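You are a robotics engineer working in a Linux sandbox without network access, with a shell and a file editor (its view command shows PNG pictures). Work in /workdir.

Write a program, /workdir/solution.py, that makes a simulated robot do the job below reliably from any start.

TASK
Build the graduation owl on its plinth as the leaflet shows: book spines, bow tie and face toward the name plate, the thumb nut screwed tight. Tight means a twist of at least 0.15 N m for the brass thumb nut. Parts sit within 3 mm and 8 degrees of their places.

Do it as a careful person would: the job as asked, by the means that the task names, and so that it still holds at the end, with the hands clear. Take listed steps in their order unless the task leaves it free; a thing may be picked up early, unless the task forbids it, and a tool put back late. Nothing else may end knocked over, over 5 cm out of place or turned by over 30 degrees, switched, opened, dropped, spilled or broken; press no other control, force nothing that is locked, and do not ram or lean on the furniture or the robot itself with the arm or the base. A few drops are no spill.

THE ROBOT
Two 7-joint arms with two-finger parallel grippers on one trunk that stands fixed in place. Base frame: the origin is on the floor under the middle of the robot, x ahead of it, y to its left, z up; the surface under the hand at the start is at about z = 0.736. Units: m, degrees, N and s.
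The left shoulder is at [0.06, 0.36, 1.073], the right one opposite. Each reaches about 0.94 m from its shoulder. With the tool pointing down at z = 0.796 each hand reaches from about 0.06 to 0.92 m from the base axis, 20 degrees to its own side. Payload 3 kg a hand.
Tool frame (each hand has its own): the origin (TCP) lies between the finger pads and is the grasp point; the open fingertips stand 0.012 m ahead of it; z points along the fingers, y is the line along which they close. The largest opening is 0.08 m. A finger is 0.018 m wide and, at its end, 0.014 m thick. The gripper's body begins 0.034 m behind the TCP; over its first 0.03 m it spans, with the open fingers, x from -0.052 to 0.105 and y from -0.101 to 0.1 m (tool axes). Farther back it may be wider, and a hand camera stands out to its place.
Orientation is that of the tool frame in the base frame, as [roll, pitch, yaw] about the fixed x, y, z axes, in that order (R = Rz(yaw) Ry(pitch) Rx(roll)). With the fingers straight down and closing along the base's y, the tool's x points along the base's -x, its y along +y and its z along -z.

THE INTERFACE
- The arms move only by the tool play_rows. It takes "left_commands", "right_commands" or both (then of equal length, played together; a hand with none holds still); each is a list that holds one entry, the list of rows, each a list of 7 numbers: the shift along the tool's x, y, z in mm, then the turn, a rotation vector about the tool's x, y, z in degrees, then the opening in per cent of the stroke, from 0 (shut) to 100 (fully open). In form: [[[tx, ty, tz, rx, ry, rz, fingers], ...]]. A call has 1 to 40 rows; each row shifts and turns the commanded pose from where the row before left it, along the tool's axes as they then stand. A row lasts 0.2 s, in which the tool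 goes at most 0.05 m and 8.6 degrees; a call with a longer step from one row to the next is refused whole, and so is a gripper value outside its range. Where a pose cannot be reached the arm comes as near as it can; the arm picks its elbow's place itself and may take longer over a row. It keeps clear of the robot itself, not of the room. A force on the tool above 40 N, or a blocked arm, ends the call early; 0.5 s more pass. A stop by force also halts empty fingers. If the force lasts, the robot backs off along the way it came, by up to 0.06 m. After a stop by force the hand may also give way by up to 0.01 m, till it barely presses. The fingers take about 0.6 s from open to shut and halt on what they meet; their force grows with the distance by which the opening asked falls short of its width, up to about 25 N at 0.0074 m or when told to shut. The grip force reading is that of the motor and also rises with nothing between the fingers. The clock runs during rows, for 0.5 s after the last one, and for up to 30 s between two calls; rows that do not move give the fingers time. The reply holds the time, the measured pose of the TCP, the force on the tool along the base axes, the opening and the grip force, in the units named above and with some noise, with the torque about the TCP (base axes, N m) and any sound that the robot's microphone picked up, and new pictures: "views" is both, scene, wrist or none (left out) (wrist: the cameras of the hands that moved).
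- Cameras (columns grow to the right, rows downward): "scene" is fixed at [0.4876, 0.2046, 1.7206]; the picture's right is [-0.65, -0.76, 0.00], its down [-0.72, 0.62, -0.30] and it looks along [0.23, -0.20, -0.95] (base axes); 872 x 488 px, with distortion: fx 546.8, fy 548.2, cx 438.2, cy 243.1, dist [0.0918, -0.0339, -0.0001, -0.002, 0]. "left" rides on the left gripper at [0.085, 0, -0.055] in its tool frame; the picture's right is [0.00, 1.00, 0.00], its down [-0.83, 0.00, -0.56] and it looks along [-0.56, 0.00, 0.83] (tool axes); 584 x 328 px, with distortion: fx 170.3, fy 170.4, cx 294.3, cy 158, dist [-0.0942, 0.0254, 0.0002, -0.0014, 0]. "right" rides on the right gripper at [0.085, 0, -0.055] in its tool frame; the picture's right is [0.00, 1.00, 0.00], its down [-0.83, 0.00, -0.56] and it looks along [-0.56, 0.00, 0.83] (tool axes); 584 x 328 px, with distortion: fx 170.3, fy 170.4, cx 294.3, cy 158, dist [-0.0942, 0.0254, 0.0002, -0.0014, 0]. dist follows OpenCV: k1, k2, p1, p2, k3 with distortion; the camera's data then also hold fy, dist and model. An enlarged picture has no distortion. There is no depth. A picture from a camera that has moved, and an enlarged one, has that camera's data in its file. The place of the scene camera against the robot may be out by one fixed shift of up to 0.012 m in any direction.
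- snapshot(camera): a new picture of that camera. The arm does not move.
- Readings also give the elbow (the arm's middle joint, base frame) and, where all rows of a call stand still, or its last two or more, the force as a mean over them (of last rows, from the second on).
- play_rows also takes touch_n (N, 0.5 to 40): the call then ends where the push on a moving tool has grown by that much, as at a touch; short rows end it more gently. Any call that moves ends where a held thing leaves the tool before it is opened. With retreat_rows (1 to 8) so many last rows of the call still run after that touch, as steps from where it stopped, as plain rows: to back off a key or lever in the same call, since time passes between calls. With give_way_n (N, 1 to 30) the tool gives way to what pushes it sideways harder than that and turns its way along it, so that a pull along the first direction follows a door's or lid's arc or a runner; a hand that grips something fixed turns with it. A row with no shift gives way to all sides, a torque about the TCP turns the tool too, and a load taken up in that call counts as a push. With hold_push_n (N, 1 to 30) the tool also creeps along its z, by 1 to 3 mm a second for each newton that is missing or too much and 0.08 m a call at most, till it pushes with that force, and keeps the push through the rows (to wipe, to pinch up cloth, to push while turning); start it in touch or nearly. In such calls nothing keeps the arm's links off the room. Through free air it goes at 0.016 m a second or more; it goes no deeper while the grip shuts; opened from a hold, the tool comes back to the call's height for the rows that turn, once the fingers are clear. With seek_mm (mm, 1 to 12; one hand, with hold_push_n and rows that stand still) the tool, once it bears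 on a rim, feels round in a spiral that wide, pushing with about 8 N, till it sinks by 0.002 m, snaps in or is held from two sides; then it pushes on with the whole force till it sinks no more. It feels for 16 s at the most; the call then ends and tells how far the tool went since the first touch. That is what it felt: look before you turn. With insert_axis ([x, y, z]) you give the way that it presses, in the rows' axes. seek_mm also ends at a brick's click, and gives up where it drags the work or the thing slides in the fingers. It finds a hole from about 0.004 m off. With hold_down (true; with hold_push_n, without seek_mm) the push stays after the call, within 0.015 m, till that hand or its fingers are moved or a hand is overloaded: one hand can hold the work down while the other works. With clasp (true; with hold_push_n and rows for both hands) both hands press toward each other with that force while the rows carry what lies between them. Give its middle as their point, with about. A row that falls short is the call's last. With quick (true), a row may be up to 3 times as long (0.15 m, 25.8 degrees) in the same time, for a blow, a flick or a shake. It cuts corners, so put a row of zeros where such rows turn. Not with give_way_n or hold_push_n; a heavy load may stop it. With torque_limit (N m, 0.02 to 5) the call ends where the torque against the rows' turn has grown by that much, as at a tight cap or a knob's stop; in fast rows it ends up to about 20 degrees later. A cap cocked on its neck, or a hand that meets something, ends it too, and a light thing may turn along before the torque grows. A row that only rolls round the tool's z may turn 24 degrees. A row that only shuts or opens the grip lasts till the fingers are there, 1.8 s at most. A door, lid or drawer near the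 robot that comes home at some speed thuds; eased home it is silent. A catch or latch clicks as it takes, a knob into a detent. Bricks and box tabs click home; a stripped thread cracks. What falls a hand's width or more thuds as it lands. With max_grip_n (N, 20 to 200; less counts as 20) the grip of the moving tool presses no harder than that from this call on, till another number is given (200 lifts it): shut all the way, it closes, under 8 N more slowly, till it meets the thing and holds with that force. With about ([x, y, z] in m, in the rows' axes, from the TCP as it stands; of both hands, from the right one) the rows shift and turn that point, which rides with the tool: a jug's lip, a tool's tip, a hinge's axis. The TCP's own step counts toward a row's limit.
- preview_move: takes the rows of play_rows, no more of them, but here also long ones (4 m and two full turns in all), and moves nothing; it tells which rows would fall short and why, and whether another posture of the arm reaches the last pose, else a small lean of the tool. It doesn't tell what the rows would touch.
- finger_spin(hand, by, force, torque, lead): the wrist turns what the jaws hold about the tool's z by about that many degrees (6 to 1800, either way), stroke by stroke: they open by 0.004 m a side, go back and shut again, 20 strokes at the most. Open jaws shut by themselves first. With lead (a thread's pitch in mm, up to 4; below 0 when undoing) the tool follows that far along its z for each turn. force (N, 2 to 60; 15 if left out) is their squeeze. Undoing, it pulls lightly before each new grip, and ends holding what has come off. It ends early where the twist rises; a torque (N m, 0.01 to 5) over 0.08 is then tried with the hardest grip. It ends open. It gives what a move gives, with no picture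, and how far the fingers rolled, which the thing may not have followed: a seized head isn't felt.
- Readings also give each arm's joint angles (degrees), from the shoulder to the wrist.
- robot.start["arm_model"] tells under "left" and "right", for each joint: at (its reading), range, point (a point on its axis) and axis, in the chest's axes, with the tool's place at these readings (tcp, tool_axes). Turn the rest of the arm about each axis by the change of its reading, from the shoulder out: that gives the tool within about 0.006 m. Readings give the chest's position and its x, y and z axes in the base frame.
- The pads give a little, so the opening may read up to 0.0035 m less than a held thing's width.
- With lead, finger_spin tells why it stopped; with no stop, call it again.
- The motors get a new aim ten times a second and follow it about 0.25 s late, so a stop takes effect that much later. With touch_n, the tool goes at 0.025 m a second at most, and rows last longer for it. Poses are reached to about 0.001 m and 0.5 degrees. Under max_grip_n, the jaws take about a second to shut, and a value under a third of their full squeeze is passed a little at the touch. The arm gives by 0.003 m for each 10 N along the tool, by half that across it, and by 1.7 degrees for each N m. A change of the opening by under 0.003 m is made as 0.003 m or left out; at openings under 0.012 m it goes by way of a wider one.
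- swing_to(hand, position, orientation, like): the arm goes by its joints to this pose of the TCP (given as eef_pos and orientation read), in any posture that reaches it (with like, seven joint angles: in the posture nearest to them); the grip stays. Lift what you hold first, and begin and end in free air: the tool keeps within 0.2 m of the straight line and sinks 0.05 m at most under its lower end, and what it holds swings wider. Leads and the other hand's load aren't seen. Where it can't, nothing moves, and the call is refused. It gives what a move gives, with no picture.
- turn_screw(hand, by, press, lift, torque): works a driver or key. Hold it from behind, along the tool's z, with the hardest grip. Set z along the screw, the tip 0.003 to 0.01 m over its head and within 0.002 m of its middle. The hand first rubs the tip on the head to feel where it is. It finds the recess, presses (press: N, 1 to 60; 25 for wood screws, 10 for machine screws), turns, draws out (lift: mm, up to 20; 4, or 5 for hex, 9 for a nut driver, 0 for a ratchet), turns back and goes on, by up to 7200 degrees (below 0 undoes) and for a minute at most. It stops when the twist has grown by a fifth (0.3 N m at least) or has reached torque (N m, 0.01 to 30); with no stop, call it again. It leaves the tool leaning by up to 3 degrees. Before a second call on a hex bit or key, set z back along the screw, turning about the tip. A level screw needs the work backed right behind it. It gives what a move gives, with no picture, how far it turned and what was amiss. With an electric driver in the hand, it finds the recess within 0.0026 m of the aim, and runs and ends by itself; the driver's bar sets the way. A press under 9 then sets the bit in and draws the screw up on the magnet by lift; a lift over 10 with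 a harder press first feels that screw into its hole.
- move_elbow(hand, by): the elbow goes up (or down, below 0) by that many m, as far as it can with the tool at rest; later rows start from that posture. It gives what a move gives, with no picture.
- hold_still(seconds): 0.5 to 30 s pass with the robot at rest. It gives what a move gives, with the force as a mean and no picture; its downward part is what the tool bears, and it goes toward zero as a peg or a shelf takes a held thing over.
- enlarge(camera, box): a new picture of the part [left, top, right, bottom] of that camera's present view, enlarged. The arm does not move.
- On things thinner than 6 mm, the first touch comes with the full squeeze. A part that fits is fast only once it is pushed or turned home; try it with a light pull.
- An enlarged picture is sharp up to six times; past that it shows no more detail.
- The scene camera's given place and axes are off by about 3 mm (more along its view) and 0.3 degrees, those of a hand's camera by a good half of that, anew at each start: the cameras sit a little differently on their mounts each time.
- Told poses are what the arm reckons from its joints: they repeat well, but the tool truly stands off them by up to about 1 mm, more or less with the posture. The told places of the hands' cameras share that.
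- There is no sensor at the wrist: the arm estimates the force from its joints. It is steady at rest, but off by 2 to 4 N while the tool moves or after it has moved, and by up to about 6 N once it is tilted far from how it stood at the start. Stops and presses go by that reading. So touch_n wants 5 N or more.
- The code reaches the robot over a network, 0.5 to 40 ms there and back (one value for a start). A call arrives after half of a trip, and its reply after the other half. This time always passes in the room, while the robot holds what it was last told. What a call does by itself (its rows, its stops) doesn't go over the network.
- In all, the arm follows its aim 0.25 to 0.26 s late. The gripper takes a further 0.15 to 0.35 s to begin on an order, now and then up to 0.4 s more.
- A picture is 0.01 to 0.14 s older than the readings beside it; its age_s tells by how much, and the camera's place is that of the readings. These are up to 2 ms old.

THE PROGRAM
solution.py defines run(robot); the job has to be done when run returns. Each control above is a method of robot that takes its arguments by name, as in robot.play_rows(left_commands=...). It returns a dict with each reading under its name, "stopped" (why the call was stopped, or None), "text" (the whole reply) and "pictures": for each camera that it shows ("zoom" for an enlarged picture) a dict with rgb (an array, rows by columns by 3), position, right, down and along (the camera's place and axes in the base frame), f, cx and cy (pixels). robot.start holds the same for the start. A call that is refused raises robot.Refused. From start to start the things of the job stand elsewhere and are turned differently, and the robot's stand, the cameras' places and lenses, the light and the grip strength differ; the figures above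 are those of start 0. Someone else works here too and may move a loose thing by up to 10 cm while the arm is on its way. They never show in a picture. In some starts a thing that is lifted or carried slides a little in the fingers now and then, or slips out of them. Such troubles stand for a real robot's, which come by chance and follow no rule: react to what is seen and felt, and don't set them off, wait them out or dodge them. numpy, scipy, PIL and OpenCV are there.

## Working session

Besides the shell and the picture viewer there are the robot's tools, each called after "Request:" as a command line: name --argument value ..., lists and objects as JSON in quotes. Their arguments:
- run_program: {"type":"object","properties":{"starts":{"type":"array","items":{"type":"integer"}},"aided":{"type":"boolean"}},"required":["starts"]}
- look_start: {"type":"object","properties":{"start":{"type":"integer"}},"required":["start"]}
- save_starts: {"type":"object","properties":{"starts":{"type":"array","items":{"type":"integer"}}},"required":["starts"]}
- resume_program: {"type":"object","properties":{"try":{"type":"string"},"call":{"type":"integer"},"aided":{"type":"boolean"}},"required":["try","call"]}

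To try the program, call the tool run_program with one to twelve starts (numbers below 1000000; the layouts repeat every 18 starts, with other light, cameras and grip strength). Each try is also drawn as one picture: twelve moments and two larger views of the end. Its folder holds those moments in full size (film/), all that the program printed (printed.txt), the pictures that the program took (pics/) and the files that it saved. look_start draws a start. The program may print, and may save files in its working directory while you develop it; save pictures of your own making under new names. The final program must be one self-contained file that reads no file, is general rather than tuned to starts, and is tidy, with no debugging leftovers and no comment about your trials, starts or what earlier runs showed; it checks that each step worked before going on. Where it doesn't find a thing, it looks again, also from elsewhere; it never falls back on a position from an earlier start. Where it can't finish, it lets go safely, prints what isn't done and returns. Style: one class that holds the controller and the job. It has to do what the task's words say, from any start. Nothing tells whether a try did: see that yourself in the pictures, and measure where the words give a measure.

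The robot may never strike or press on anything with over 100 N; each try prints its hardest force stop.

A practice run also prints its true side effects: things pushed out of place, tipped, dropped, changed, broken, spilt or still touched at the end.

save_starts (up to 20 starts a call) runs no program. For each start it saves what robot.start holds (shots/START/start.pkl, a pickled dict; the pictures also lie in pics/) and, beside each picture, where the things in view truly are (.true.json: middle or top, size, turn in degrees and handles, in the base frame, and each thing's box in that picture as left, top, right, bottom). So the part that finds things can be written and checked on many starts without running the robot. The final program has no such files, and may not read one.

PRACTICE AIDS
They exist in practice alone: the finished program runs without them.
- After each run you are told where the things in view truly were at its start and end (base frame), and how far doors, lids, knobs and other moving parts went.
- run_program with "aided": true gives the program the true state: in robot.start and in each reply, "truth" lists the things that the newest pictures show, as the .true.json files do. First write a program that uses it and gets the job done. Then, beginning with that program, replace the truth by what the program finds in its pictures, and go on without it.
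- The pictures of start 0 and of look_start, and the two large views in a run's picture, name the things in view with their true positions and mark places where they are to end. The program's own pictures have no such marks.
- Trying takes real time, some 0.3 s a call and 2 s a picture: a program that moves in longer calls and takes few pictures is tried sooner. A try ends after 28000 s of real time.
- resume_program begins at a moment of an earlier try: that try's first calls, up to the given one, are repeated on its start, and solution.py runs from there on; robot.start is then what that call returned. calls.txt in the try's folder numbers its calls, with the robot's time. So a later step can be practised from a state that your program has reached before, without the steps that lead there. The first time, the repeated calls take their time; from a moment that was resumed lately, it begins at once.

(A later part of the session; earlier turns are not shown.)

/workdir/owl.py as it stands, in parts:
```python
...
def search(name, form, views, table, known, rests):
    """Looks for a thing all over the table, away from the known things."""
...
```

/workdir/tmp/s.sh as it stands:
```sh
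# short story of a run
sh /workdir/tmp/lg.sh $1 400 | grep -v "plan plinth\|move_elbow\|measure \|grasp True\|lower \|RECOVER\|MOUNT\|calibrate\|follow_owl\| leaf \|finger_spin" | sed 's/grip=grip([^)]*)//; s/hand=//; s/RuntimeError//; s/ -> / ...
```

```bash
cd /workdir; cat dev.py; cat tmp/devsol.py; cat tmp/t.sh; cat tmp/tg.sh
```

```text
"""Development wrapper: logs, compares with truth, saves overlays."""
import sys,os,time,pickle,traceback
sys.path[:0]=['/workdir','/workdir/tmp']
import owl
from owl import *
from data import NAMES,draw,dif
np.set_printoptions(precision=1,suppress=True,linewidth=200)
class Spy:
    def __init__(s,robot,log): s.r=robot;s.start=robot.start;s.Refused=robot.Refused;s.truth={};s.log=log;s.n=0;s.t=0;s.note(robot.start)
    def note(s,r):
        T={}
        for t in r.get('truth') or []:
            if t['name'] in NAMES: T.setdefault(NAMES[t['name']],[]).append(t)
        s.truth.update(T); s.t=r.get('t',s.t)
        if 'left_joint angles' in r: vars(s).setdefault('joints',[]).append((s.n,r['left_joint angles'],r['right_joint angles']))
    def __getattr__(s,name):
        def f(**k):
            r=getattr(s.r,name)(**k);s.n+=1;s.note(r)
            extra=[l[:230] for l in r['text'].split('\n') if l and not l.startswith(('left_','right_','chest','t:','stops so far','hardest press')) and 'joints allow' not in l]
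            if name not in('snapshot','enlarge') and (extra or r['stopped']): s.log('!!',name,extra or r['stopped'],r.get(k.get('hand','')+'_joint angles',''))
            return r
        return f
def fmt(p):
    if not isinstance(p,np.ndarray) or p.shape!=(4,4):
        if isinstance(p,Record) and hasattr(p,'width'):
            g=p.pose;return f"grip(z{g[:3,2]} x{g[:3,0]} at{g[:3,3]*1000})"
        if isinstance(p,Record) and hasattr(p,'cost'): return ' '.join(f'{k}={fmt(v)}' for k,v in vars(p).items())
        if isinstance(p,(float,np.floating)): return f'{p:.2f}'
        if isinstance(p,(list,Record)): return '..'
        return str(p)
    return f"({p[0,3]*1e3:.1f},{p[1,3]*1e3:.1f},{p[2,3]*1e3:.1f} y{np.degrees(np.arctan2(p[1,0],p[0,0])):.1f} t{np.degrees(np.arccos(np.clip(p[2,2],-1,1))):.1f})"
class Dev(OwlBuilder):
    depth=0
    def __init__(s,robot):
        s.f=open('log.txt','w');s.t0=time.time();s.k=0;s.cases=[];s.store={};os.makedirs('ov',exist_ok=True)
        super().__init__(Spy(robot,s.log))
        cfg=eval(open('/workdir/tmp/cfg.txt').read());s.rng=np.random.default_rng();s.drops=[n for n in SEATS if s.rng.random()<cfg.get(n,cfg['p'])]
    def log(s,*a): print(f'{s.robot.n:4d} {s.robot.t:4.0f}'+' '*s.depth,*a,file=s.f,flush=True)
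    def err(s,name):
        T=s.robot.truth.get(name.replace('second ',''))
        if not T or name not in s.known or name=='leaflet': return ''
        p=s.known[name];m=placed(p,SHAPES[name].middle[None])[0];t=min(T,key=lambda t:norm(t['centre']-m));sym=SYMMETRY.get(name,360)
        e=(m-t['centre'])*1000
        return f"err[{e[0]:.1f} {e[1]:.1f} {e[2]:.1f} y{(np.degrees(np.arctan2(p[1,0],p[0,0]))-t['yaw']+sym/2)%sym-sym/2:.0f} T{t['tilt']}]"
    def case(s,kind,name,views,guess):
        if not views or name not in s.known: return ''
        s.k+=1
        for v in views:
            if not hasattr(v,'key'): v.key=len(s.store);s.store[v.key]=(0,dict(vars(v),rgb=cv2.imencode('.jpg',np.uint8(np.clip(v.rgb*160,0,255)))[1],maps={},screens=[([q.corners for q in f.solids],p) for f,p in v.screens]))
        s.cases.append(dict(k=s.k,kind=kind,name=name,views=[v.key for v in views],guess=guess,known=dict(s.known),built=dict(s.built),truth=dict(s.robot.truth),held=s.held and dict(vars(s.held)),tools={h:s.tool(h) for h in HANDS},z=s.table.z))
        ims=[draw(v,[(SHAPES[name],s.known[name])],s.things(name)) for v in views[-4:]]
        from mont import mont
        mont(ims,f'ov/{s.k:03d}.jpg',min(2,len(ims)))
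        q=grade(SHAPES[name],s.known[name],views,s.things(name),[.05]*6,.001)[0]
        for v in views: v.maps={}
        return f'#{s.k} q{q:.2f}'
    def measure(s,name,views,*a,**k):
        g=s.known[name]
        try: return super().measure(name,views,*a,**k)
        finally: s.log('measure',name,s.case('measure',name,views,g),fmt(s.known[name]),'moved',dif(s.known[name],g),s.err(name))
    def close_up(s,hand,name,*a):
        v=super().close_up(hand,name,*a);s.recent=getattr(s,'recent',[])[-3:]+[v];return v
    def check_grasp(s,*a,**k):
        h=s.held;b=h.pose;g=h.prior;r='FAIL'
        try: r=super().check_grasp(*a,**k);return r
        finally: s.log('grasp',r,s.case('grasp',h.name,s.recent[-1:],g),'moved',dif(h.pose,b),fmt(s.known[h.name]),s.err(h.name),f'op{s.opening(h.hand):.1f}')
    def examine(s,name,*a):
        g=s.known[name];s.recent=[];q=super().examine(name,*a);s.log('examine',name,s.case('examine',name,s.recent,g),fmt(s.known.get(name)),s.err(name));return q
    def identify(s,views):
        t=time.time();r=super().identify(views);s.log('identify',f'{time.time()-t:.0f}s z{s.table.z:.4f} wall{s.wall:.2f}','doubt',r,'missing',[n for n in SHAPES if n not in s.known],s.case('survey','plinth',views,None))
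        s.log('  ',' '.join(n[:4]+s.err(n)[3:] for n in s.known));return r
    def rel(s):
        T=s.robot.truth
        if 'plinth' not in T: return ''
        return ' '.join(f"{n[:3]}{(T[n][0]['yaw']-T['plinth'][0]['yaw']+m/2)%m-m/2:.0f}" for n,m in(('collar',360),('head',360),('mortarboard',90),('tassel',360),('nut',360)))+f" h{(T['nut'][0]['centre'][2]-T['plinth'][0]['centre'][2])*1e3:.0f} "+s.err('plinth')
    def calibrate(s,hand):
        super().calibrate(hand);s.log('calibrate',hand,s.arms[hand].offset*1000)
    def follow(s,hand,path,*a,**k):
        h=s.held
        if h and len(path)>3 and h.name in s.drops and s.rng.random()<.6:
            s.drops.remove(h.name);n=s.rng.integers(2,len(path)+1);super().follow(hand,path[:n],*a,**k);s.log('INJECT DROP',h.name,fmt(s.known[h.name]))
            s.arms[hand].jaws=min(80,h.width+6);s.play(hand,[[*s.rng.normal(0,4,2),0,0,s.rng.normal(0,2),0]]*4);s.arms[hand].aim=s.tool(hand);s.arms[hand].jaws=0;s.play(hand,[STILL]*4);path=[]
        r=super().follow(hand,path,*a,**k)
        if not r: s.log('follow FAILED',hand,fmt(s.tool(hand)),'aim',fmt(path[-1]) if len(path) else '',s.reading[hand+'_joint angles'],s.reading[hand+'_ft_force'])
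        return r
    def outlook(s,*a):
        s.quiet=1;c=super().outlook(*a);s.quiet=0;s.outl=getattr(s,'outl',[])+[round(c)];return c
    def bring_in_reach(s,*a):
        s.outl=[];t=time.time()
        try: return super().bring_in_reach(*a)
        finally: s.log('BRING_IN_REACH done',s.outl)
    def save(s):
        pickle.dump(dict(joints=s.robot.joints,cases=s.cases,views={k:v[1] for k,v in s.store.items()}),open('cases.pkl','wb'))
        s.log('END real',round(time.time()-s.t0),'built',len(s.built))
def traced(name,before=False):
    def f(s,*a,**k):
        t=time.time()
        if before: s.log(name.upper(),*map(fmt,a))
        s.depth+=1
        try: r=getattr(OwlBuilder,name)(s,*a,**k)
        except Exception as e:
            if not hasattr(e,'seen'): e.seen=1;s.log('RAISED',repr(e),[f'{x.name}:{x.lineno}' for x in traceback.extract_tb(e.__traceback__) if 'owl.py' in x.filename])
            raise
        finally: s.depth-=1
        if not before and not s.quiet: s.log(name,*map(fmt,a[name=='lower':][:1]),'->',fmt(r),f'{time.time()-t:.0f}s',*([s.rel(),fmt(s.tool(a[0]))] if name=='follow_owl' else []))
        return r
    if hasattr(OwlBuilder,name): setattr(Dev,name,f)
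for n in('plan','lower','follow_owl','nip_up'): traced(n)
owl.OwlBuilder.quiet=0
for n in('add','survey','put_down','mount','recover','tighten','set_aside','unwind','inspect','clear_way','shift_to','fish_out'): traced(n,True)
KEEP=('owl','handled','sites','tight','arms','chest','known','built','held','table','wall','clutter','seats')
def persist(s,step,*names):
    pickle.dump({k:getattr(s,k) for k in KEEP},open(f'state{s.robot.n}.pkl','wb'));return OwlBuilder.persist(s,step,*names)
Dev.persist=persist
def run(robot,job='build',state=None):
    if state: robot.start.setdefault('arm_model',{})
    d=Dev(robot)
    if state: vars(d).update(pickle.load(open(state,'rb')))
    try: getattr(d,job)() if isinstance(job,str) else job(d)
    finally: d.save()
import sys; sys.path.insert(0,'/workdir')
from dev import run
# terse story: run from to width
sh /workdir/tmp/s.sh $1 400 | grep -v "SURVEY\| ADD \|nip_up\|UNWIND\|force on the tool changed" | sed "s/\['[a-z_]*:[0-9].*\('[a-z_]*:[0-9]*', '[a-z_]*:[0-9]*'\)\]/\1/; s/ z0.7[0-9]* wall[0-9.]*//; s/doubt \[\] //; s/missing \[\] //; s/last=True/L/; s/last=False/-/; s/ [0-9]*s$//; s/^ *\([0-9]*\) [0-9]* /\1 /; s/\(FAILED[^[]*\)\[[^]]*\]/\1/" | awk -v a=${2:-0} -v b=${3:-99999} '$1>=a && $1<=b' | cut -c1-${4:-150}
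grep -E "follow_owl|nip_up|STRAIGHT" /workdir/runs/$1/log.txt | sed -E 's/^ *[0-9]+ +[0-9]+ +//; s/follow_owl [a-z]+ -> ([0-9.]+) [0-9]+s col(-?[0-9]+) hea(-?[0-9]+) mor(-?[0-9]+) tas(-?[0-9]+) nut(-?[0-9]+) h(-?[0-9]+).*/o\1,m\4,t\5,n\6,h\7/; s/nip_up [a-z]+ -> (-?[0-9.]+).*/N\1/; s/o([0-9]+)\.[0-9]+/o\1/; s/STRAIGHT /S/' | tr '\n' ' ' | cut -c1-1500; echo
```

```bash
cd /workdir; echo "dict(p=0)" > tmp/cfg.txt; cp tmp/devsol.py solution.py; cp -r src tmp/src_037; df -h /workdir | tail -1
```

```text
/dev/vda        252G   12G   70G  14% /
```

Request:
run_program --starts '[1008,1009,1010,1014,1015,1024]' --aided true

```text
start 1008: the program ran to its end; ended at 1330 s after 596 calls; force stops 0; side effects: none; picture: runs/037_start1008/film.png
truly, at the start (base frame, m): owl plinth middle [0.622, 0.128, 0.842], turned -21.0 degrees; red wooden book middle [0.65, 0.334, 0.751], turned -7.0 degrees; green wooden book middle [0.62, 0.43, 0.751], turned 68.0 degrees; blue wooden book middle [0.794, 0.216, 0.751], turned 156.0 degrees; owl body middle [0.749, 0.319, 0.769], turned 13.0 degrees; owl wing middle [0.836, -0.153, 0.767], turned 24.0 degrees; owl wing middle [0.809, -0.086, 0.767], turned -113.0 degrees; bow tie collar middle [0.615, -0.148, 0.749], turned -14.0 degrees; owl head middle [0.813, 0.086, 0.763], turned -18.0 degrees; mortarboard middle [0.845, -0.052, 0.751], turned -77.0 degrees; gold tassel middle [0.661, -0.033, 0.779], turned -113.0 degrees; brass thumb nut middle [0.734, 0.11, 0.751], turned -4.0 degrees; crayon box middle [0.578, -0.231, 0.756], turned -97.0 degrees; raisin box middle [0.571, -0.326, 0.756], turned -94.0 degrees; wing stand middle [0.629, -0.019, 0.772], turned -113.0 degrees; sticker box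 middle [0.564, -0.421, 0.756], turned -91.0 degrees
truly, at the end (base frame, m): owl plinth middle [0.674, 0.254, 0.842], turned -124.0 degrees; red wooden book middle [0.674, 0.253, 0.765], turned -123.0 degrees; green wooden book middle [0.674, 0.253, 0.781], turned -123.0 degrees; blue wooden book middle [0.674, 0.254, 0.797], turned -125.0 degrees; owl body middle [0.674, 0.254, 0.831], turned -124.0 degrees; owl wing middle [0.66, 0.233, 0.837], turned -124.0 degrees; owl wing middle [0.688, 0.275, 0.837], turned 56.0 degrees; bow tie collar middle [0.668, 0.258, 0.863], turned -125.0 degrees; owl head middle [0.672, 0.255, 0.889], turned -125.0 degrees; mortarboard middle [0.674, 0.254, 0.917], turned -35.0 degrees; gold tassel middle [0.657, 0.243, 0.915], turned -148.0 degrees; brass thumb nut middle [0.674, 0.254, 0.939], turned 30.0 degrees; sticker box middle [0.564, -0.421, 0.756], turned -91.0 degrees; raisin box middle [0.571, -0.326, 0.756], turned -94.0 degrees; crayon box middle [0.578, -0.231, 0.756], turned -97.0 degrees
The owl is built and its nut is tight.

start 1009: the program ran to its end; ended at 1531 s after 897 calls; force stops 0; side effects: none; picture: runs/037_start1009/film.png
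truly, at the start (base frame, m): owl plinth middle [0.763, -0.004, 0.838], turned -94.0 degrees; red wooden book middle [0.643, 0.145, 0.748], turned -93.0 degrees; green wooden book middle [0.63, 0.04, 0.748], turned -137.0 degrees; blue wooden book middle [0.732, 0.127, 0.748], turned 101.0 degrees; owl body middle [0.822, 0.158, 0.766], turned -12.0 degrees; owl wing middle [0.845, -0.07, 0.763], turned 77.0 degrees; owl wing middle [0.689, 0.209, 0.763], turned 39.0 degrees; bow tie collar middle [0.629, -0.238, 0.746], turned -156.0 degrees; owl head middle [0.847, 0.25, 0.76], turned 83.0 degrees; mortarboard middle [0.811, -0.125, 0.748], turned -105.0 degrees; gold tassel middle [0.652, -0.115, 0.776], turned -122.0 degrees; brass thumb nut middle [0.841, 0.081, 0.747], turned -54.0 degrees; wing stand middle [0.622, -0.096, 0.769], turned -122.0 degrees; crayon box middle [0.569, -0.372, 0.753], turned -97.0 degrees; raisin box middle [0.562, -0.467, 0.753], turned -94.0 degrees
truly, at the end (base frame, m): owl plinth middle [0.705, 0.002, 0.838], turned 55.0 degrees; red wooden book middle [0.705, 0.002, 0.762], turned 55.0 degrees; green wooden book middle [0.705, 0.002, 0.778], turned 52.0 degrees; blue wooden book middle [0.704, 0.002, 0.794], turned 52.0 degrees; owl body middle [0.705, 0.002, 0.828], turned 50.0 degrees; owl wing middle [0.689, -0.017, 0.833], turned -130.0 degrees; owl wing middle [0.72, 0.021, 0.833], turned 50.0 degrees; bow tie collar middle [0.71, -0.003, 0.86], turned 51.0 degrees; owl head middle [0.707, 0.0, 0.886], turned 51.0 degrees; mortarboard middle [0.705, 0.002, 0.914], turned -38.0 degrees; gold tassel middle [0.716, 0.02, 0.912], turned 56.0 degrees; brass thumb nut middle [0.705, 0.002, 0.936], turned -146.0 degrees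; crayon box middle [0.569, -0.372, 0.753], turned -97.0 degrees; raisin box middle [0.562, -0.467, 0.753], turned -94.0 degrees; sticker box middle [0.556, -0.561, 0.753], turned -91.0 degrees
Trouble: the nut does not get tight.
The owl is built and its nut is tight.

start 1010: the program ran to its end; ended at 1300 s after 703 calls; force stops 0; side effects: none; picture: runs/037_start1010/film.png
truly, at the start (base frame, m): owl plinth middle [0.776, 0.243, 0.834], turned 93.0 degrees; red wooden book middle [0.66, 0.286, 0.744], turned 133.0 degrees; green wooden book middle [0.883, 0.474, 0.744], turned 125.0 degrees; blue wooden book middle [0.64, 0.146, 0.744], turned 166.0 degrees; owl body middle [0.645, 0.415, 0.762], turned -173.0 degrees; owl wing middle [0.634, -0.069, 0.759], turned 151.0 degrees; owl wing middle [0.856, 0.266, 0.759], turned 139.0 degrees; bow tie collar middle [0.772, 0.11, 0.742], turned -43.0 degrees; owl head middle [0.743, 0.417, 0.756], turned 99.0 degrees; mortarboard middle [0.797, -0.052, 0.744], turned 114.0 degrees; gold tassel middle [0.675, 0.045, 0.772], turned -80.0 degrees; brass thumb nut middle [0.841, 0.114, 0.743], turned 67.0 degrees; crayon box middle [0.63, -0.215, 0.749], turned -87.0 degrees; wing stand middle [0.64, 0.04, 0.765], turned -80.0 degrees; raisin box middle [0.641, -0.309, 0.749], turned -84.0 degrees; sticker box middle [0.651, -0.404, 0.749], turned -81.0 degrees
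truly, at the end (base frame, m): owl plinth middle [0.678, 0.252, 0.834], turned 43.0 degrees; red wooden book middle [0.678, 0.252, 0.758], turned 42.0 degrees; green wooden book middle [0.678, 0.252, 0.774], turned 42.0 degrees; blue wooden book middle [0.678, 0.252, 0.79], turned 42.0 degrees; owl body middle [0.678, 0.252, 0.824], turned 42.0 degrees; owl wing middle [0.696, 0.269, 0.829], turned 42.0 degrees; owl wing middle [0.659, 0.235, 0.829], turned -138.0 degrees; bow tie collar middle [0.683, 0.247, 0.856], turned 41.0 degrees; owl head middle [0.68, 0.25, 0.881], turned 40.0 degrees; mortarboard middle [0.678, 0.252, 0.909], turned 40.0 degrees; gold tassel middle [0.697, 0.259, 0.907], turned 18.0 degrees; brass thumb nut middle [0.678, 0.252, 0.931], turned -123.0 degrees; raisin box middle [0.641, -0.309, 0.749], turned -84.0 degrees; sticker box middle [0.651, -0.404, 0.749], turned -81.0 degrees; crayon box middle [0.63, -0.215, 0.749], turned -87.0 degrees
Trouble: the red book is not where it was.
Trouble: the left hand did not get there (out of reach).
The owl is built and its nut is tight.

start 1014: the program ran to its end; ended at 1528 s after 738 calls; force stops 0; side effects: none; picture: runs/037_start1014/film.png
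truly, at the start (base frame, m): owl plinth middle [0.743, 0.069, 0.84], turned -89.0 degrees; red wooden book middle [0.704, 0.21, 0.749], turned 59.0 degrees; green wooden book middle [0.769, 0.335, 0.749], turned -118.0 degrees; blue wooden book middle [0.833, -0.032, 0.749], turned 75.0 degrees; owl body middle [0.595, 0.237, 0.767], turned -15.0 degrees; owl wing middle [0.709, -0.102, 0.763], turned 144.0 degrees; owl wing middle [0.578, -0.15, 0.764], turned 70.0 degrees; bow tie collar middle [0.729, -0.214, 0.747], turned -115.0 degrees; owl head middle [0.832, 0.194, 0.761], turned 180.0 degrees; mortarboard middle [0.684, -0.136, 0.749], turned -117.0 degrees; gold tassel middle [0.633, -0.029, 0.777], turned -89.0 degrees; brass thumb nut middle [0.646, 0.129, 0.749], turned 75.0 degrees; crayon box middle [0.559, -0.302, 0.754], turned -96.0 degrees; raisin box middle [0.555, -0.397, 0.754], turned -93.0 degrees; sticker box middle [0.551, -0.492, 0.754], turned -90.0 degrees; gift tray middle [0.783, -0.407, 0.756], turned -93.0 degrees
truly, at the end (base frame, m): owl plinth middle [0.754, 0.081, 0.84], turned -100.0 degrees; red wooden book middle [0.754, 0.081, 0.763], turned -100.0 degrees; green wooden book middle [0.753, 0.081, 0.779], turned -100.0 degrees; blue wooden book middle [0.753, 0.081, 0.795], turned -101.0 degrees; owl body middle [0.753, 0.081, 0.829], turned -100.0 degrees; owl wing middle [0.758, 0.106, 0.835], turned 80.0 degrees; owl wing middle [0.749, 0.057, 0.835], turned -100.0 degrees; bow tie collar middle [0.746, 0.083, 0.861], turned -100.0 degrees; owl head middle [0.751, 0.082, 0.887], turned -100.0 degrees; mortarboard middle [0.754, 0.081, 0.915], turned 80.0 degrees; gold tassel middle [0.743, 0.063, 0.913], turned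 -123.0 degrees; brass thumb nut middle [0.754, 0.081, 0.936], turned -164.0 degrees; raisin box middle [0.555, -0.397, 0.754], turned -93.0 degrees; crayon box middle [0.559, -0.302, 0.754], turned -96.0 degrees; sticker box middle [0.551, -0.492, 0.754], turned -90.0 degrees
Trouble: the second wing is not where it was.
Trouble: the fingers did not close on the second wing as they should.
The owl is built and its nut is tight.

start 1015: the program ran to its end; ended at 1373 s after 636 calls; force stops 0; side effects: none; picture: runs/037_start1015/film.png
truly, at the start (base frame, m): owl plinth middle [0.787, 0.098, 0.838], turned -81.0 degrees; red wooden book middle [0.583, 0.225, 0.747], turned -3.0 degrees; green wooden book middle [0.617, 0.383, 0.747], turned 69.0 degrees; blue wooden book middle [0.623, 0.112, 0.747], turned -72.0 degrees; owl body middle [0.807, 0.403, 0.765], turned -129.0 degrees; owl wing middle [0.678, 0.195, 0.762], turned 84.0 degrees; owl wing middle [0.689, 0.147, 0.762], turned -49.0 degrees; bow tie collar middle [0.621, -0.177, 0.745], turned 37.0 degrees; owl head middle [0.789, 0.256, 0.759], turned 43.0 degrees; mortarboard middle [0.787, -0.137, 0.747], turned 35.0 degrees; gold tassel middle [0.739, -0.023, 0.775], turned -79.0 degrees; brass thumb nut middle [0.562, -0.06, 0.747], turned -22.0 degrees; crayon box middle [0.618, -0.26, 0.752], turned -86.0 degrees; raisin box middle [0.629, -0.355, 0.752], turned -83.0 degrees; wing stand middle [0.704, -0.029, 0.768], turned -79.0 degrees; folded yellow t-shirt middle [0.897, -0.321, 0.774], turned -82.0 degrees
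truly, at the end (base frame, m): owl plinth middle [0.767, 0.101, 0.838], turned 155.0 degrees; red wooden book middle [0.767, 0.1, 0.761], turned 155.0 degrees; green wooden book middle [0.767, 0.101, 0.777], turned 155.0 degrees; blue wooden book middle [0.767, 0.101, 0.793], turned 155.0 degrees; owl body middle [0.767, 0.1, 0.827], turned 155.0 degrees; owl wing middle [0.79, 0.09, 0.833], turned -24.0 degrees; owl wing middle [0.745, 0.111, 0.833], turned 155.0 degrees; bow tie collar middle [0.77, 0.107, 0.859], turned 155.0 degrees; owl head middle [0.769, 0.103, 0.885], turned 155.0 degrees; mortarboard middle [0.767, 0.1, 0.913], turned 64.0 degrees; gold tassel middle [0.752, 0.115, 0.911], turned 136.0 degrees; brass thumb nut middle [0.767, 0.101, 0.934], turned 128.0 degrees; raisin box middle [0.629, -0.355, 0.752], turned -83.0 degrees; crayon box middle [0.618, -0.26, 0.752], turned -86.0 degrees; sticker box middle [0.64, -0.449, 0.752], turned -80.0 degrees
Trouble: the left hand did not get there (out of reach).
The owl is built and its nut is tight.

start 1024: the program ran to its end; ended at 1335 s after 1404 calls; force stops 0; side effects: ow body on the floor; picture: runs/037_start1024/film.png
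truly, at the start (base frame, m): owl plinth middle [0.797, 0.07, 0.844], turned 178.0 degrees; red wooden book middle [0.708, 0.214, 0.754], turned -149.0 degrees; green wooden book middle [0.68, 0.341, 0.754], turned -164.0 degrees; blue wooden book middle [0.832, 0.236, 0.754], turned -79.0 degrees; owl body middle [0.917, 0.347, 0.772], turned -100.0 degrees; owl wing middle [0.901, 0.047, 0.769], turned 3.0 degrees; owl wing middle [0.683, -0.182, 0.769], turned 70.0 degrees; bow tie collar middle [0.614, -0.21, 0.752], turned -171.0 degrees; owl head middle [0.845, -0.086, 0.766], turned 163.0 degrees; mortarboard middle [0.855, -0.206, 0.754], turned -19.0 degrees; gold tassel middle [0.74, -0.076, 0.782], turned -127.0 degrees; brass thumb nut middle [0.675, 0.059, 0.753], turned 40.0 degrees; crayon box middle [0.584, -0.299, 0.759], turned -99.0 degrees; raisin box middle [0.574, -0.393, 0.759], turned -96.0 degrees; sticker box middle [0.563, -0.488, 0.759], turned -93.0 degrees; gift tray middle [0.8, -0.418, 0.761], turned -96.0 degrees
truly, at the end (base frame, m): owl plinth middle [0.796, 0.07, 0.844], turned 179.0 degrees; red wooden book middle [0.795, 0.071, 0.768], turned -180.0 degrees; green wooden book middle [0.795, 0.07, 0.784], turned 179.0 degrees; blue wooden book middle [0.796, 0.07, 0.8], turned 179.0 degrees; owl body middle [0.37, -0.819, 0.033], turned -77.0 degrees; owl wing middle [0.901, 0.047, 0.769], turned 3.0 degrees; owl wing middle [0.683, -0.182, 0.769], turned 70.0 degrees; bow tie collar middle [0.614, -0.21, 0.752], turned -171.0 degrees; owl head middle [0.845, -0.086, 0.766], turned 163.0 degrees; mortarboard middle [0.855, -0.206, 0.754], turned -19.0 degrees; gold tassel middle [0.74, -0.076, 0.782], turned -127.0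 degrees; brass thumb nut middle [0.675, 0.059, 0.753], turned 40.0 degrees; raisin box middle [0.574, -0.393, 0.759], turned -96.0 degrees; sticker box middle [0.563, -0.488, 0.759], turned -93.0 degrees; crayon box middle [0.584, -0.299, 0.759], turned -99.0 degrees
Trouble: the left hand did not get there (out of reach).
Trouble: the green book has slipped out of the hand.
Trouble: the body has slipped out of the hand.
Trouble: the body is not where it was.
Trouble: the body has slipped out of the hand.
Trouble: the fingers did not close on the body as they should.
Trouble: the body has slipped out of the hand.
Trouble: the body is not where it was.
Trouble: the body is not where it was.
Trouble: the body has slipped out of the hand.
Trouble: the body has slipped out of the hand.
Trouble: the body is not to be seen.
Trouble: the body is not to be seen.
Trouble: the body is not to be seen.
Not done: body, wing, second wing, collar, head, mortarboard, tassel, nut.
```

```bash
cd /workdir; for s in 1008 1009 1010 1014 1015; do echo $s; sh tmp/tg.sh 037_start$s; done; sh tmp/t.sh 037_start1024 0 1000 170 | grep -v "PUT_DOWN" | head -120
```

```text
1008
o3,m0,t-20,n-119,h101 o6,m0,t-20,n-91,h100 o0,m0,t-26,n179,h99 o10,m0,t-26,n82,h98 o7,m0,t-26,n99,h97 o3,m-1,t-27,n15,h97 o0,m-1,t-27,n11,h97 o0,m0,t-26,n11,h97 N0.13 o0,m-1,t-24,n-32,h97 N0.17 o0,m-1,t-24,n-76,h97 N0.20 o0,m-1,t-25,n-111,h97 N0.16 o0,m-1,t-25,n-155,h97 N0.20 o0,m-1,t-25,n161,h97 N0.59 o1,m-2,t-25,n153,h97 N0.49 o0,m-1,t-24,n154,h97 N0.55 o0,m-1,t-24,n154,h97 

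1009
o179,m0,t2,n130,h102 o0,m0,t2,n130,h102 N0.06 o1,m-2,t1,n86,h102 N0.32 o0,m-2,t1,n42,h101 N0.11 o0,m-2,t0,n-3,h101 N0.14 o1,m-3,t0,n-48,h101 N0.06 o0,m-1,t2,n-92,h101 N0.17 o0,m0,t2,n-137,h101 N0.20 o1,m-2,t0,n178,h101 N0.27 o0,m-2,t2,n134,h101 N0.23 o0,m-2,t1,n89,h101 N0.13 o0,m-2,t1,n45,h100 N0.12 o0,m-2,t1,n0,h100 N0.04 o0,m-2,t1,n-45,h100 o177,m-2,t1,n-151,h99 o0,m-2,t1,n-151,h99 N0.05 o0,m-2,t0,n162,h99 N0.09 o179,m-3,t-1,n115,h99 N0.10 o0,m-3,t-2,n70,h98 N0.16 o0,m-1,t2,n26,h98 N0.09 o179,m-1,t2,n-20,h98 N0.17 o0,m-2,t3,n-65,h98 N0.31 o0,m-2,t2,n-111,h98 N0.14 o0,m-3,t1,n-156,h98 N0.07 o179,m-3,t1,n159,h98 

1010
o5,m0,t-21,n-4,h102 o2,m0,t-21,n-89,h101 o0,m0,t-21,n-178,h99 o3,m0,t-23,n96,h98 o0,m-1,t-23,n54,h97 o0,m-1,t-24,n52,h97 o1,m-1,t-22,n52,h97 N0.31 o0,m-3,t-22,n20,h97 N0.28 o1,m-2,t-24,n-20,h97 N0.33 o0,m-2,t-24,n-64,h97 N0.28 o0,m-2,t-24,n-109,h97 N0.21 o0,m-2,t-24,n-152,h97 N0.33 o3,m-2,t-24,n-166,h97 N0.52 o29,m-3,t-25,n-166,h97 N0.49 o0,m-3,t-25,n-166,h97 

1014
o9,m0,t-21,n62,h101 o1,m0,t-24,n46,h100 o0,m0,t-24,n-44,h99 o0,m0,t-24,n50,h98 o0,m0,t-24,n112,h97 o1,m0,t-24,n-125,h97 o1,m0,t-24,n162,h97 o0,m-1,t-24,n152,h96 o0,m0,t-23,n152,h96 N0.20 o0,m-1,t-23,n114,h96 N0.12 o0,m-1,t-23,n69,h96 N0.16 o0,m-1,t-24,n25,h96 N0.22 o1,m-1,t-23,n-18,h96 N0.25 o1,m-1,t-24,n-62,h96 N0.22 o0,m0,t-23,n-64,h96 N0.21 o1,m-1,t-24,n-65,h96 N0.36 o2,m0,t-23,n-64,h96 N0.38 o2,m-1,t-23,n-64,h96 N0.23 o0,m0,t-23,n-64,h96 N0.30 o1,m0,t-23,n-64,h96 N0.38 o0,m0,t-23,n-64,h96 

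1015
o0,m0,t-20,n-57,h102 o0,m0,t-20,n-97,h102 o0,m0,t-20,n157,h101 o0,m0,t-16,n118,h101 o0,m0,t-18,n-16,h101 o0,m0,t-18,n-56,h101 o0,m0,t-18,n9,h100 o0,m0,t-18,n73,h99 o3,m0,t-18,n-14,h98 o1,m0,t-18,n-102,h97 o0,m0,t-19,n-164,h96 o0,m0,t-19,n-167,h96 o0,m0,t-19,n-167,h96 N0.09 o0,m-1,t-20,n158,h96 N0.11 o0,m-1,t-20,n115,h96 N0.07 o0,m0,t-19,n71,h96 N0.45 o2,m-1,t-20,n30,h96 N0.44 o0,m-1,t-20,n-17,h96 N0.72 o32,m-1,t-19,n-27,h96 

50 identify 70s doubt ['body'] #1 q1.26
55 examine red book #2 q1.51 (707.3,213.4,743.7 y-149.5 t0.0) err[-0.7 -0.6 -2.3 y-0 T0]
59 examine body #3 q1.25 (916.8,347.1,743.7 y-99.6 t0.0) err[-0.3 0.1 -2.3 y0 T0]
59 plan red book cost=0.00 left  L
59 plan green book cost=0.00 left  L
59 plan blue book cost=0.32 left  L
59 plan body cost=1.69 left  L
59 BRING_IN_REACH done [26]
59 plan red book cost=3.58 left  L
70 plan red book cost=0.50 left  L
86 plan green book cost=6.01 left  L
90 !! play_rows ['left hand row 4 (row 4: joint 6 at its end (1 is at the shoulder); short by 0.026 m and 0.0 degrees)'] 
90 follow FAILED left (650.1,331.4,862.0 y16.2 t129.9) aim (651.0,332.2,809.4 y16.3 t129.9)  [3.0, -0.9, -0.1]
90 RAISED ('the left hand did not get there (out of reach)') 'travel:1218', 'reach:1136'
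136 identify 6s #13 q1.02
136 plan green book cost=7.00 left  L
150 plan green book cost=2.83 left  L
151 !! play_rows ['stopped in row 10 (left hand): the held thing left the tool] 
151 RAISED ('the green book has slipped out of the hand') 'reach:1135', 'follow:1129'
193 identify 3s #17 q1.04
193 plan green book cost=4.25 left  L
205 plan green book cost=0.37 left  L
221 plan blue book cost=13.63 left  L
232 plan blue book cost=12.00 left  L
249 plan body cost=2.61 left  L
261 plan body cost=0.91 left  L
262 !! play_rows ['heard: thud', 'stopped in row 24 (left hand): the held thing left the tool] 
262 RAISED ('the body has slipped out of the hand') 'reach:1135', 'follow:1129'
304 identify 6s doubt ['body'] #37 q0.99
311 examine body #38 q0.95 (793.3,264.9,797.4 y67.8 t180.0) err[-0.8 -0.1 -0.6 y-0 T180]
311 plan body cost=inf
311 FISH_OUT body
311 plan body cost=31.65 left  L
322 SET_ASIDE
367 identify 32s #42 q0.98
367 plan body cost=14.73 left  -
379 grasp False #45 q0.60 moved [-0.9 -0.4 -0.9 0.7 -1. 0.8] (662.6,140.6,789.9 y147.8 t87.8) err[-0.7 0.7 -0.1 y-19 T93] op53.4
379 plan body cost=14.35 left  -
381 grasp False #46 q0.94 moved [1. 0.5 0.7 -0.4 1.1 -0.7] (672.1,242.4,760.3 y-59.9 t1.2) err[-0.4 -0.6 0.3 y-90 T179] op53.4
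387 plan body cost=2.87 left  L
392 RAISED ('the body is not where it was') 'measure:1470', 'miss:1459'
436 identify 27s doubt ['body'] #50 q1.02
441 examine body #51 q0.72 (672.8,242.7,797.4 y30.5 t180.0) err[-0.2 -0.3 -0.6 y1 T180]
441 plan body cost=inf
441 FISH_OUT body
441 plan body cost=31.07 left  L
452 grasp False #54 q1.56 moved [-0.8 0.7 0.1 0.4 2.7 0.3] (672.0,242.5,816.5 y30.2 t177.2) err[-1.6 -1.5 -1.4 y0 T180] op53.4
452 SET_ASIDE
497 identify 18s #55 q1.01
497 plan body cost=16.09 left  -
509 plan body cost=13.09 left  -
510 !! play_rows ['stopped in row 8 (left hand): the held thing left the tool] 
510 RAISED ('the body has slipped out of the hand') 'reach:1135', 'follow:1129'
552 identify 18s #59 q0.94
552 plan body cost=inf
552 FISH_OUT body
552 plan body cost=9.25 left  L
564 RAISED ('the fingers did not close on the body as they should') ['fish_out:1971', 'pick:1686']
565 SET_ASIDE
610 identify 9s doubt ['body'] #62 q1.06
615 examine body #63 q1.15 (671.7,228.5,797.4 y159.4 t180.0) err[-0.4 0.5 -0.6 y0 T180]
615 plan body cost=inf
615 FISH_OUT body
615 plan body cost=31.02 left  L
627 !! play_rows ['stopped in row 4 (left hand): the held thing left the tool] 
627 RAISED ('the body has slipped out of the hand') 'reach:1135', 'follow:1129'
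671 identify 8s doubt ['body'] #66 q1.03
676 examine body #67 q1.06 (667.6,232.4,797.4 y141.2 t180.0) err[-0.4 0.3 -0.6 y-1 T180]
676 plan body cost=inf
676 FISH_OUT body
676 plan body cost=31.91 left  L
687 SET_ASIDE
734 identify 7s doubt ['body'] #71 q1.05
739 examine body #72 q0.86 (651.4,143.2,770.7 y-31.5 t89.2) err[-0.8 -0.8 -1.9 y176 T94]
739 plan body cost=16.15 left  -
742 RAISED ('the body is not where it was') 'measure:1470', 'miss:1459'
784 identify 2s #74 q1.08
784 plan body cost=16.24 left  -
792 RAISED ('the body is not where it was') 'measure:1470', 'miss:1459'
836 identify 2s #77 q1.06
836 plan body cost=15.68 left  -
847 !! play_rows ['stopped in row 5 (left hand): the held thing left the tool] 
847 RAISED ('the body has slipped out of the hand') 'reach:1135', 'follow:1129'
889 identify 5s doubt ['body'] #80 q1.07
894 examine body #81 q1.07 (677.1,194.5,771.8 y157.8 t92.8) err[0.0 0.6 -1.4 y-0 T94]
894 plan body cost=8.25 left  L
905 plan body cost=3.54 left  L
906 !! play_rows ['heard: thud', 'stopped in row 14 (left hand): the held thing left the tool] 
906 RAISED ('the body has slipped out of the hand') 'reach:1135', 'follow:1129'
907 !! play_rows ['heard: thud, thud, thud'] 
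950 identify 3s missing ['body'] #85 q1.07
991 identify 6s missing ['body'] #86 q1.07
```

```bash
cd /workdir; grep -n "tassel\|nut" runs/037_start1009/log.txt | sed -n 1,200p | grep -v "plan \|follow_owl\|identify" | cut -c1-200 | tail -32; echo; awk '$1>=249 && $1<=263' runs/037_start1024/log.txt | cut -c1-220; sed -n 250,263p runs/037_start1024/calls.txt | cut -c1-300
```

```text
1:   0    0 SURVEY red book green book blue book body wing second wing collar head mortarboard tassel nut
5:  50   30     leaf plin[-2.4 -0.9 1.0 y0 T0] stan[-0.7 -0.1 0.5 y0 T0] red [-0.6 -0.2 0.5 y-0 T0] gree[-1.6 0.3 0.5 y-0 T0] blue[-1.2 -0.2 0.5 y-1 T0] body[-0.8 -1.2 0.5 y-0 T0] head[-1.4 -1.2 0.5 y
277: 447  758 ADD tassel
279: 450  764  measure tassel #109 q1.70 (661.9,-98.7,787.4 y-121.6 t0.5) moved [ 1.1 -0.8  1.9  0.  -0.1  0.6] err[-0.1 -1.4 1.5 y-1 T0]
280: 452  766  measure tassel #110 q1.67 (661.8,-98.8,787.4 y-121.6 t0.3) moved [-0.1 -0.1  0.  -0.  -0.2 -0. ] err[-0.1 -1.5 1.5 y-1 T0]
291: 476  800   measure tassel #116 q1.54 (694.1,10.4,923.3 y39.7 t0.2) moved [ 0.1  0.4  1.3 -0.1 -0.3 -0.2] err[2.1 0.7 2.4 y-0 T0]
292: 476  800 ADD nut
294: 480  814  measure nut #117 q1.70 (840.0,83.6,740.8 y7.0 t0.1) moved [0.4 3.  1.6 0.1 0.  7.7] err[-1.0 2.6 1.3 y1 T0]
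295: 482  817  measure nut #118 q1.66 (840.2,82.8,739.9 y10.5 t0.1) moved [ 0.2 -0.8 -0.9 -0.1  0.1  3.5] err[-0.8 1.8 0.3 y4 T0]
297: 482  817  CLEAR_WAY .. nut ..
301: 482  817  FISH_OUT nut
303: 486  827   measure nut #119 q1.60 (841.9,81.3,740.2 y11.2 t0.2) moved [ 1.7 -1.5  1.  -0.1  0.1  0.7] err[0.9 0.3 0.6 y5 T0]
304: 489  832   measure nut #120 q1.58 (841.9,81.2,741.1 y5.2 t0.3) moved [-0.  -0.1  0.9 -0.1  0.1 -6. ] err[0.9 0.2 1.6 y-1 T0]
308: 500  857  SURVEY nut
310: 541  879      leaf plin[1.3 1.0 0.5 y-0 T0] stan[-0.2 -0.9 0.1 y-1 T0] red [0.9 1.5 -0.0 y-1 T0] gree[0.9 1.4 -0.0 y-0 T0] blue[1.9 1.4 -0.0 y-0 T0] body[2.0 1.2 -0.0 y-0 T0] head[1.7 1.5 1.0 y-0
311: 546  894   examine nut #123 q1.49 (759.9,141.3,739.2 y23.6 t0.0) err[-0.1 0.3 -0.4 y2 T0]
313: 549  897  measure nut #124 q1.77 (760.8,141.9,740.8 y22.0 t0.0) moved [ 0.9  0.6  1.7  0.  -0.  -1.6] err[0.8 0.9 1.3 y0 T0]
314: 552  901  measure nut #125 q1.73 (760.8,142.1,741.0 y28.8 t0.1) moved [-0.1  0.2  0.2  0.1 -0.   6.8] err[0.8 1.1 1.5 y7 T0]
352: 725 1225    RAISED RuntimeError('the nut does not get tight') ['tighten:1765']
354: 726 1230 SURVEY nut
356: 767 1254     leaf stan[-0.2 -0.9 0.1 y-1 T0] nut[0.7 0.5 -3.0 y-2 T0] red [-1.6 -0.2 -0.9 y-1 T0] gree[-1.6 -0.2 -0.9 y1 T0] blue[-0.6 -0.2 -0.9 y1 T0] body[-1.5 -0.3 -0.9 y2 T0] wing[-1.8 0.8 -0
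357: 767 1254 ADD nut
359: 771 1269  measure nut #131 q1.59 (700.7,4.6,931.3 y-123.9 t0.1) moved [-2.  -1.   3.7 -0.1 -0.   2.3] err[-1.3 -0.4 0.7 y0 T0]
360: 773 1272  measure nut #132 q1.58 (700.3,4.5,931.8 y-123.1 t0.1) moved [-0.4 -0.1  0.6 -0.1 -0.   0.9] err[-1.7 -0.5 1.3 y1 T0]

 249  314   measure blue book #33 q1.75 (795.0,68.9,791.8 y178.8 t1.5) moved [ 0.4 -1.   1.  -1.4 -0.6  0.2] err[-0.1 -1.9 -0.3 y-0 T0]
 249  314 ADD body
 249  314  plan body -> cost=2.61 hand=left grip=grip(z[-0.1  0.7 -0.7] x[-0.1  0.7  0.7] at[ 0.5 -2.7 32.9]) goal=(794.5,69.9,806.8 y178.6 t0.1) last=True 0s
 253  324  measure body #34 q1.27 (918.0,346.3,744.5 y-99.7 t0.1) moved [ 1.2 -0.8 -0.9  0.1 -0.1 -0.1] err[0.9 -0.7 -1.5 y0 T0]
 255  327  measure body #35 q1.25 (917.9,346.5,744.9 y-99.8 t0.2) moved [-0.1  0.2  0.5  0.1 -0.  -0.1] err[0.7 -0.6 -1.1 y0 T0]
 261  335  grasp True #36 q1.32 moved [-0.4 -0.3  0.1  0.1 -0.2  0.2] (917.4,346.8,764.7 y-99.9 t0.2) err[0.4 -0.3 -0.3 y0 T0] op53.4
 261  335  plan body -> cost=0.91 hand=left grip=grip(z[-0.1  0.7 -0.7] x[-0.1  0.7  0.7] at[ 0.4 -2.5 33.6]) goal=(794.5,69.9,806.8 y178.6 t0.1) last=True 0s
 261  335  MOUNT (794.5,69.9,806.8 y178.6 t0.1)
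 262  341   !! play_rows ['heard: thud', 'stopped in row 24 (left hand): the held thing left the tool; the commanded pose is now the measured one'] 
 262  341   RAISED RuntimeError('the body has slipped out of the hand') ['mount:1836', 'insert:1729', 'sight:1529', 'travel:1218', 'reach:1135', 'follow:1129']
 262  341 RECOVER
 263  342 SURVEY body
250 323.4 s play_rows
251 324.5 s play_rows
252 324.5 s snapshot
253 324.6 s enlarge
254 326.9 s play_rows
255 326.9 s enlarge
256 329.9 s play_rows
257 331.7 s play_rows
258 332.6 s play_rows
259 333.5 s play_rows
260 335.1 s play_rows
261 335.1 s enlarge
262 340.7 s play_rows
263 342.4 s play_rows
```

View /workdir/runs/037_start1024/film.png

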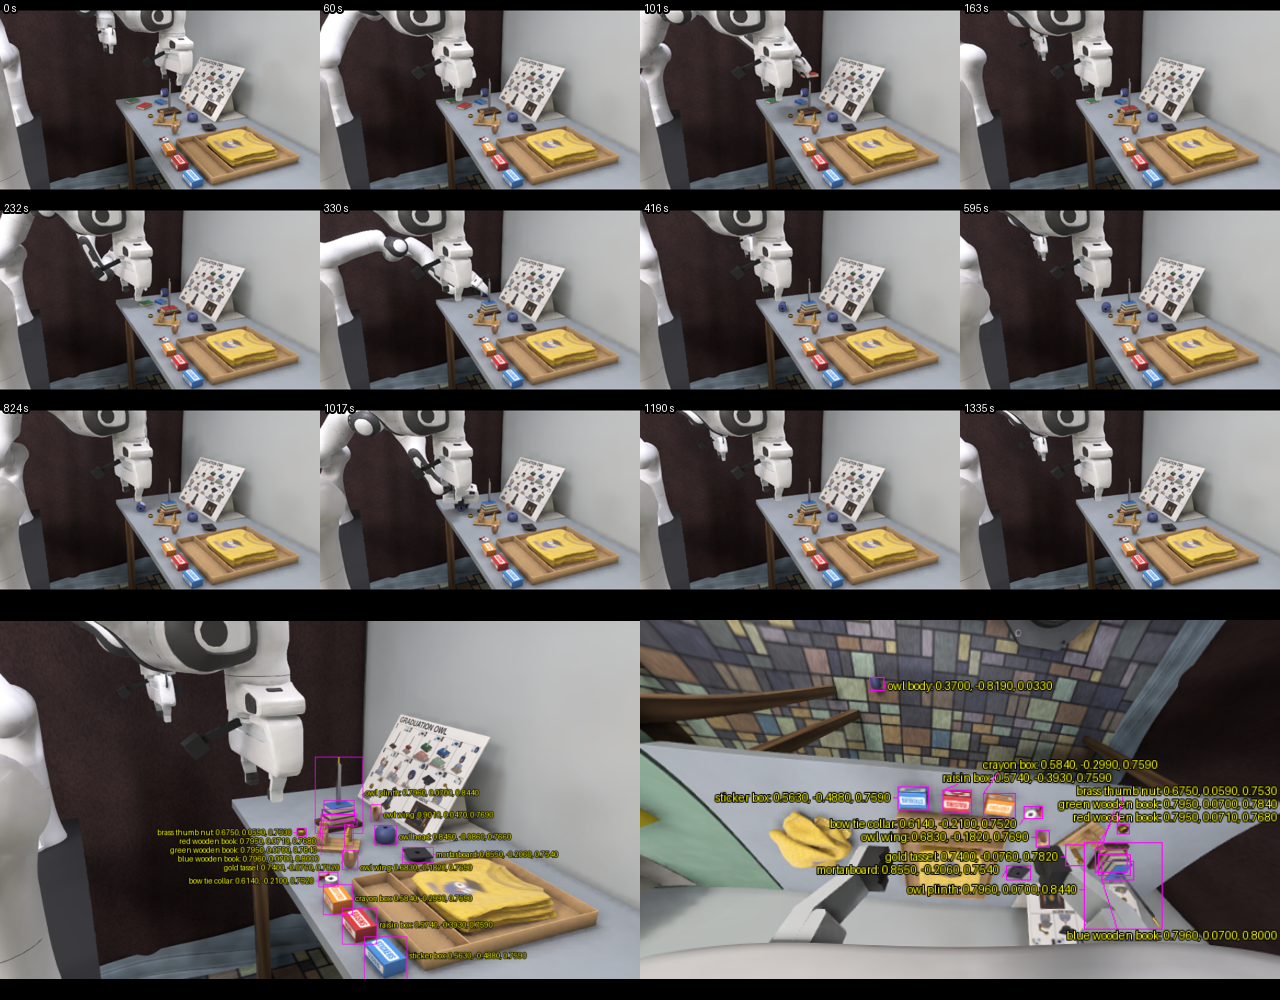

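```bash
cd /workdir; cat > tmp/slips.py <<'E'
import glob,re,collections
for f in sorted(glob.glob('runs/*/log.txt')):
    L=open(f).read().split('\n')
    lifts=sum(1 for l in L if re.search(r' (MOUNT|PUT_DOWN|SET_ASIDE)',l))
    ev=[];inj=False
    for l in L:
        if 'INJECT' in l: inj=True
        m=re.search(r'RAISED.*the (.*) has slipped',l)
        if m:
            if not inj: ev.append(m.group(1)+'@'+l.split()[1])
            inj=False
        elif 'RAISED' in l: inj=False
    if lifts>=5 and int(f[5:8])>=24: print(f[5:-8],lifts,ev)
E
python3 tmp/slips.py | awk '{ if ($3!="[]") print; else n++ } END {print n" runs without"}'
```

```text
026_start1 10 ['collar@630']
031_start1 21 ['green book@201']
031_start2 20 ['red book@83']
032_start39 14 ['body@436']
032_start45 13 ['blue book@701']
034_start1001 28 ['body@370', 'second wing@788', 'second wing@843']
034_start1004 49 ['wing@673', 'second wing@967']
036_start1007 20 ['plinth@455', 'nut@1021']
037_start1024 12 ['green book@194', 'body@341', 'body@613', 'body@744', 'body@959', 'body@1023']
16 runs without
```

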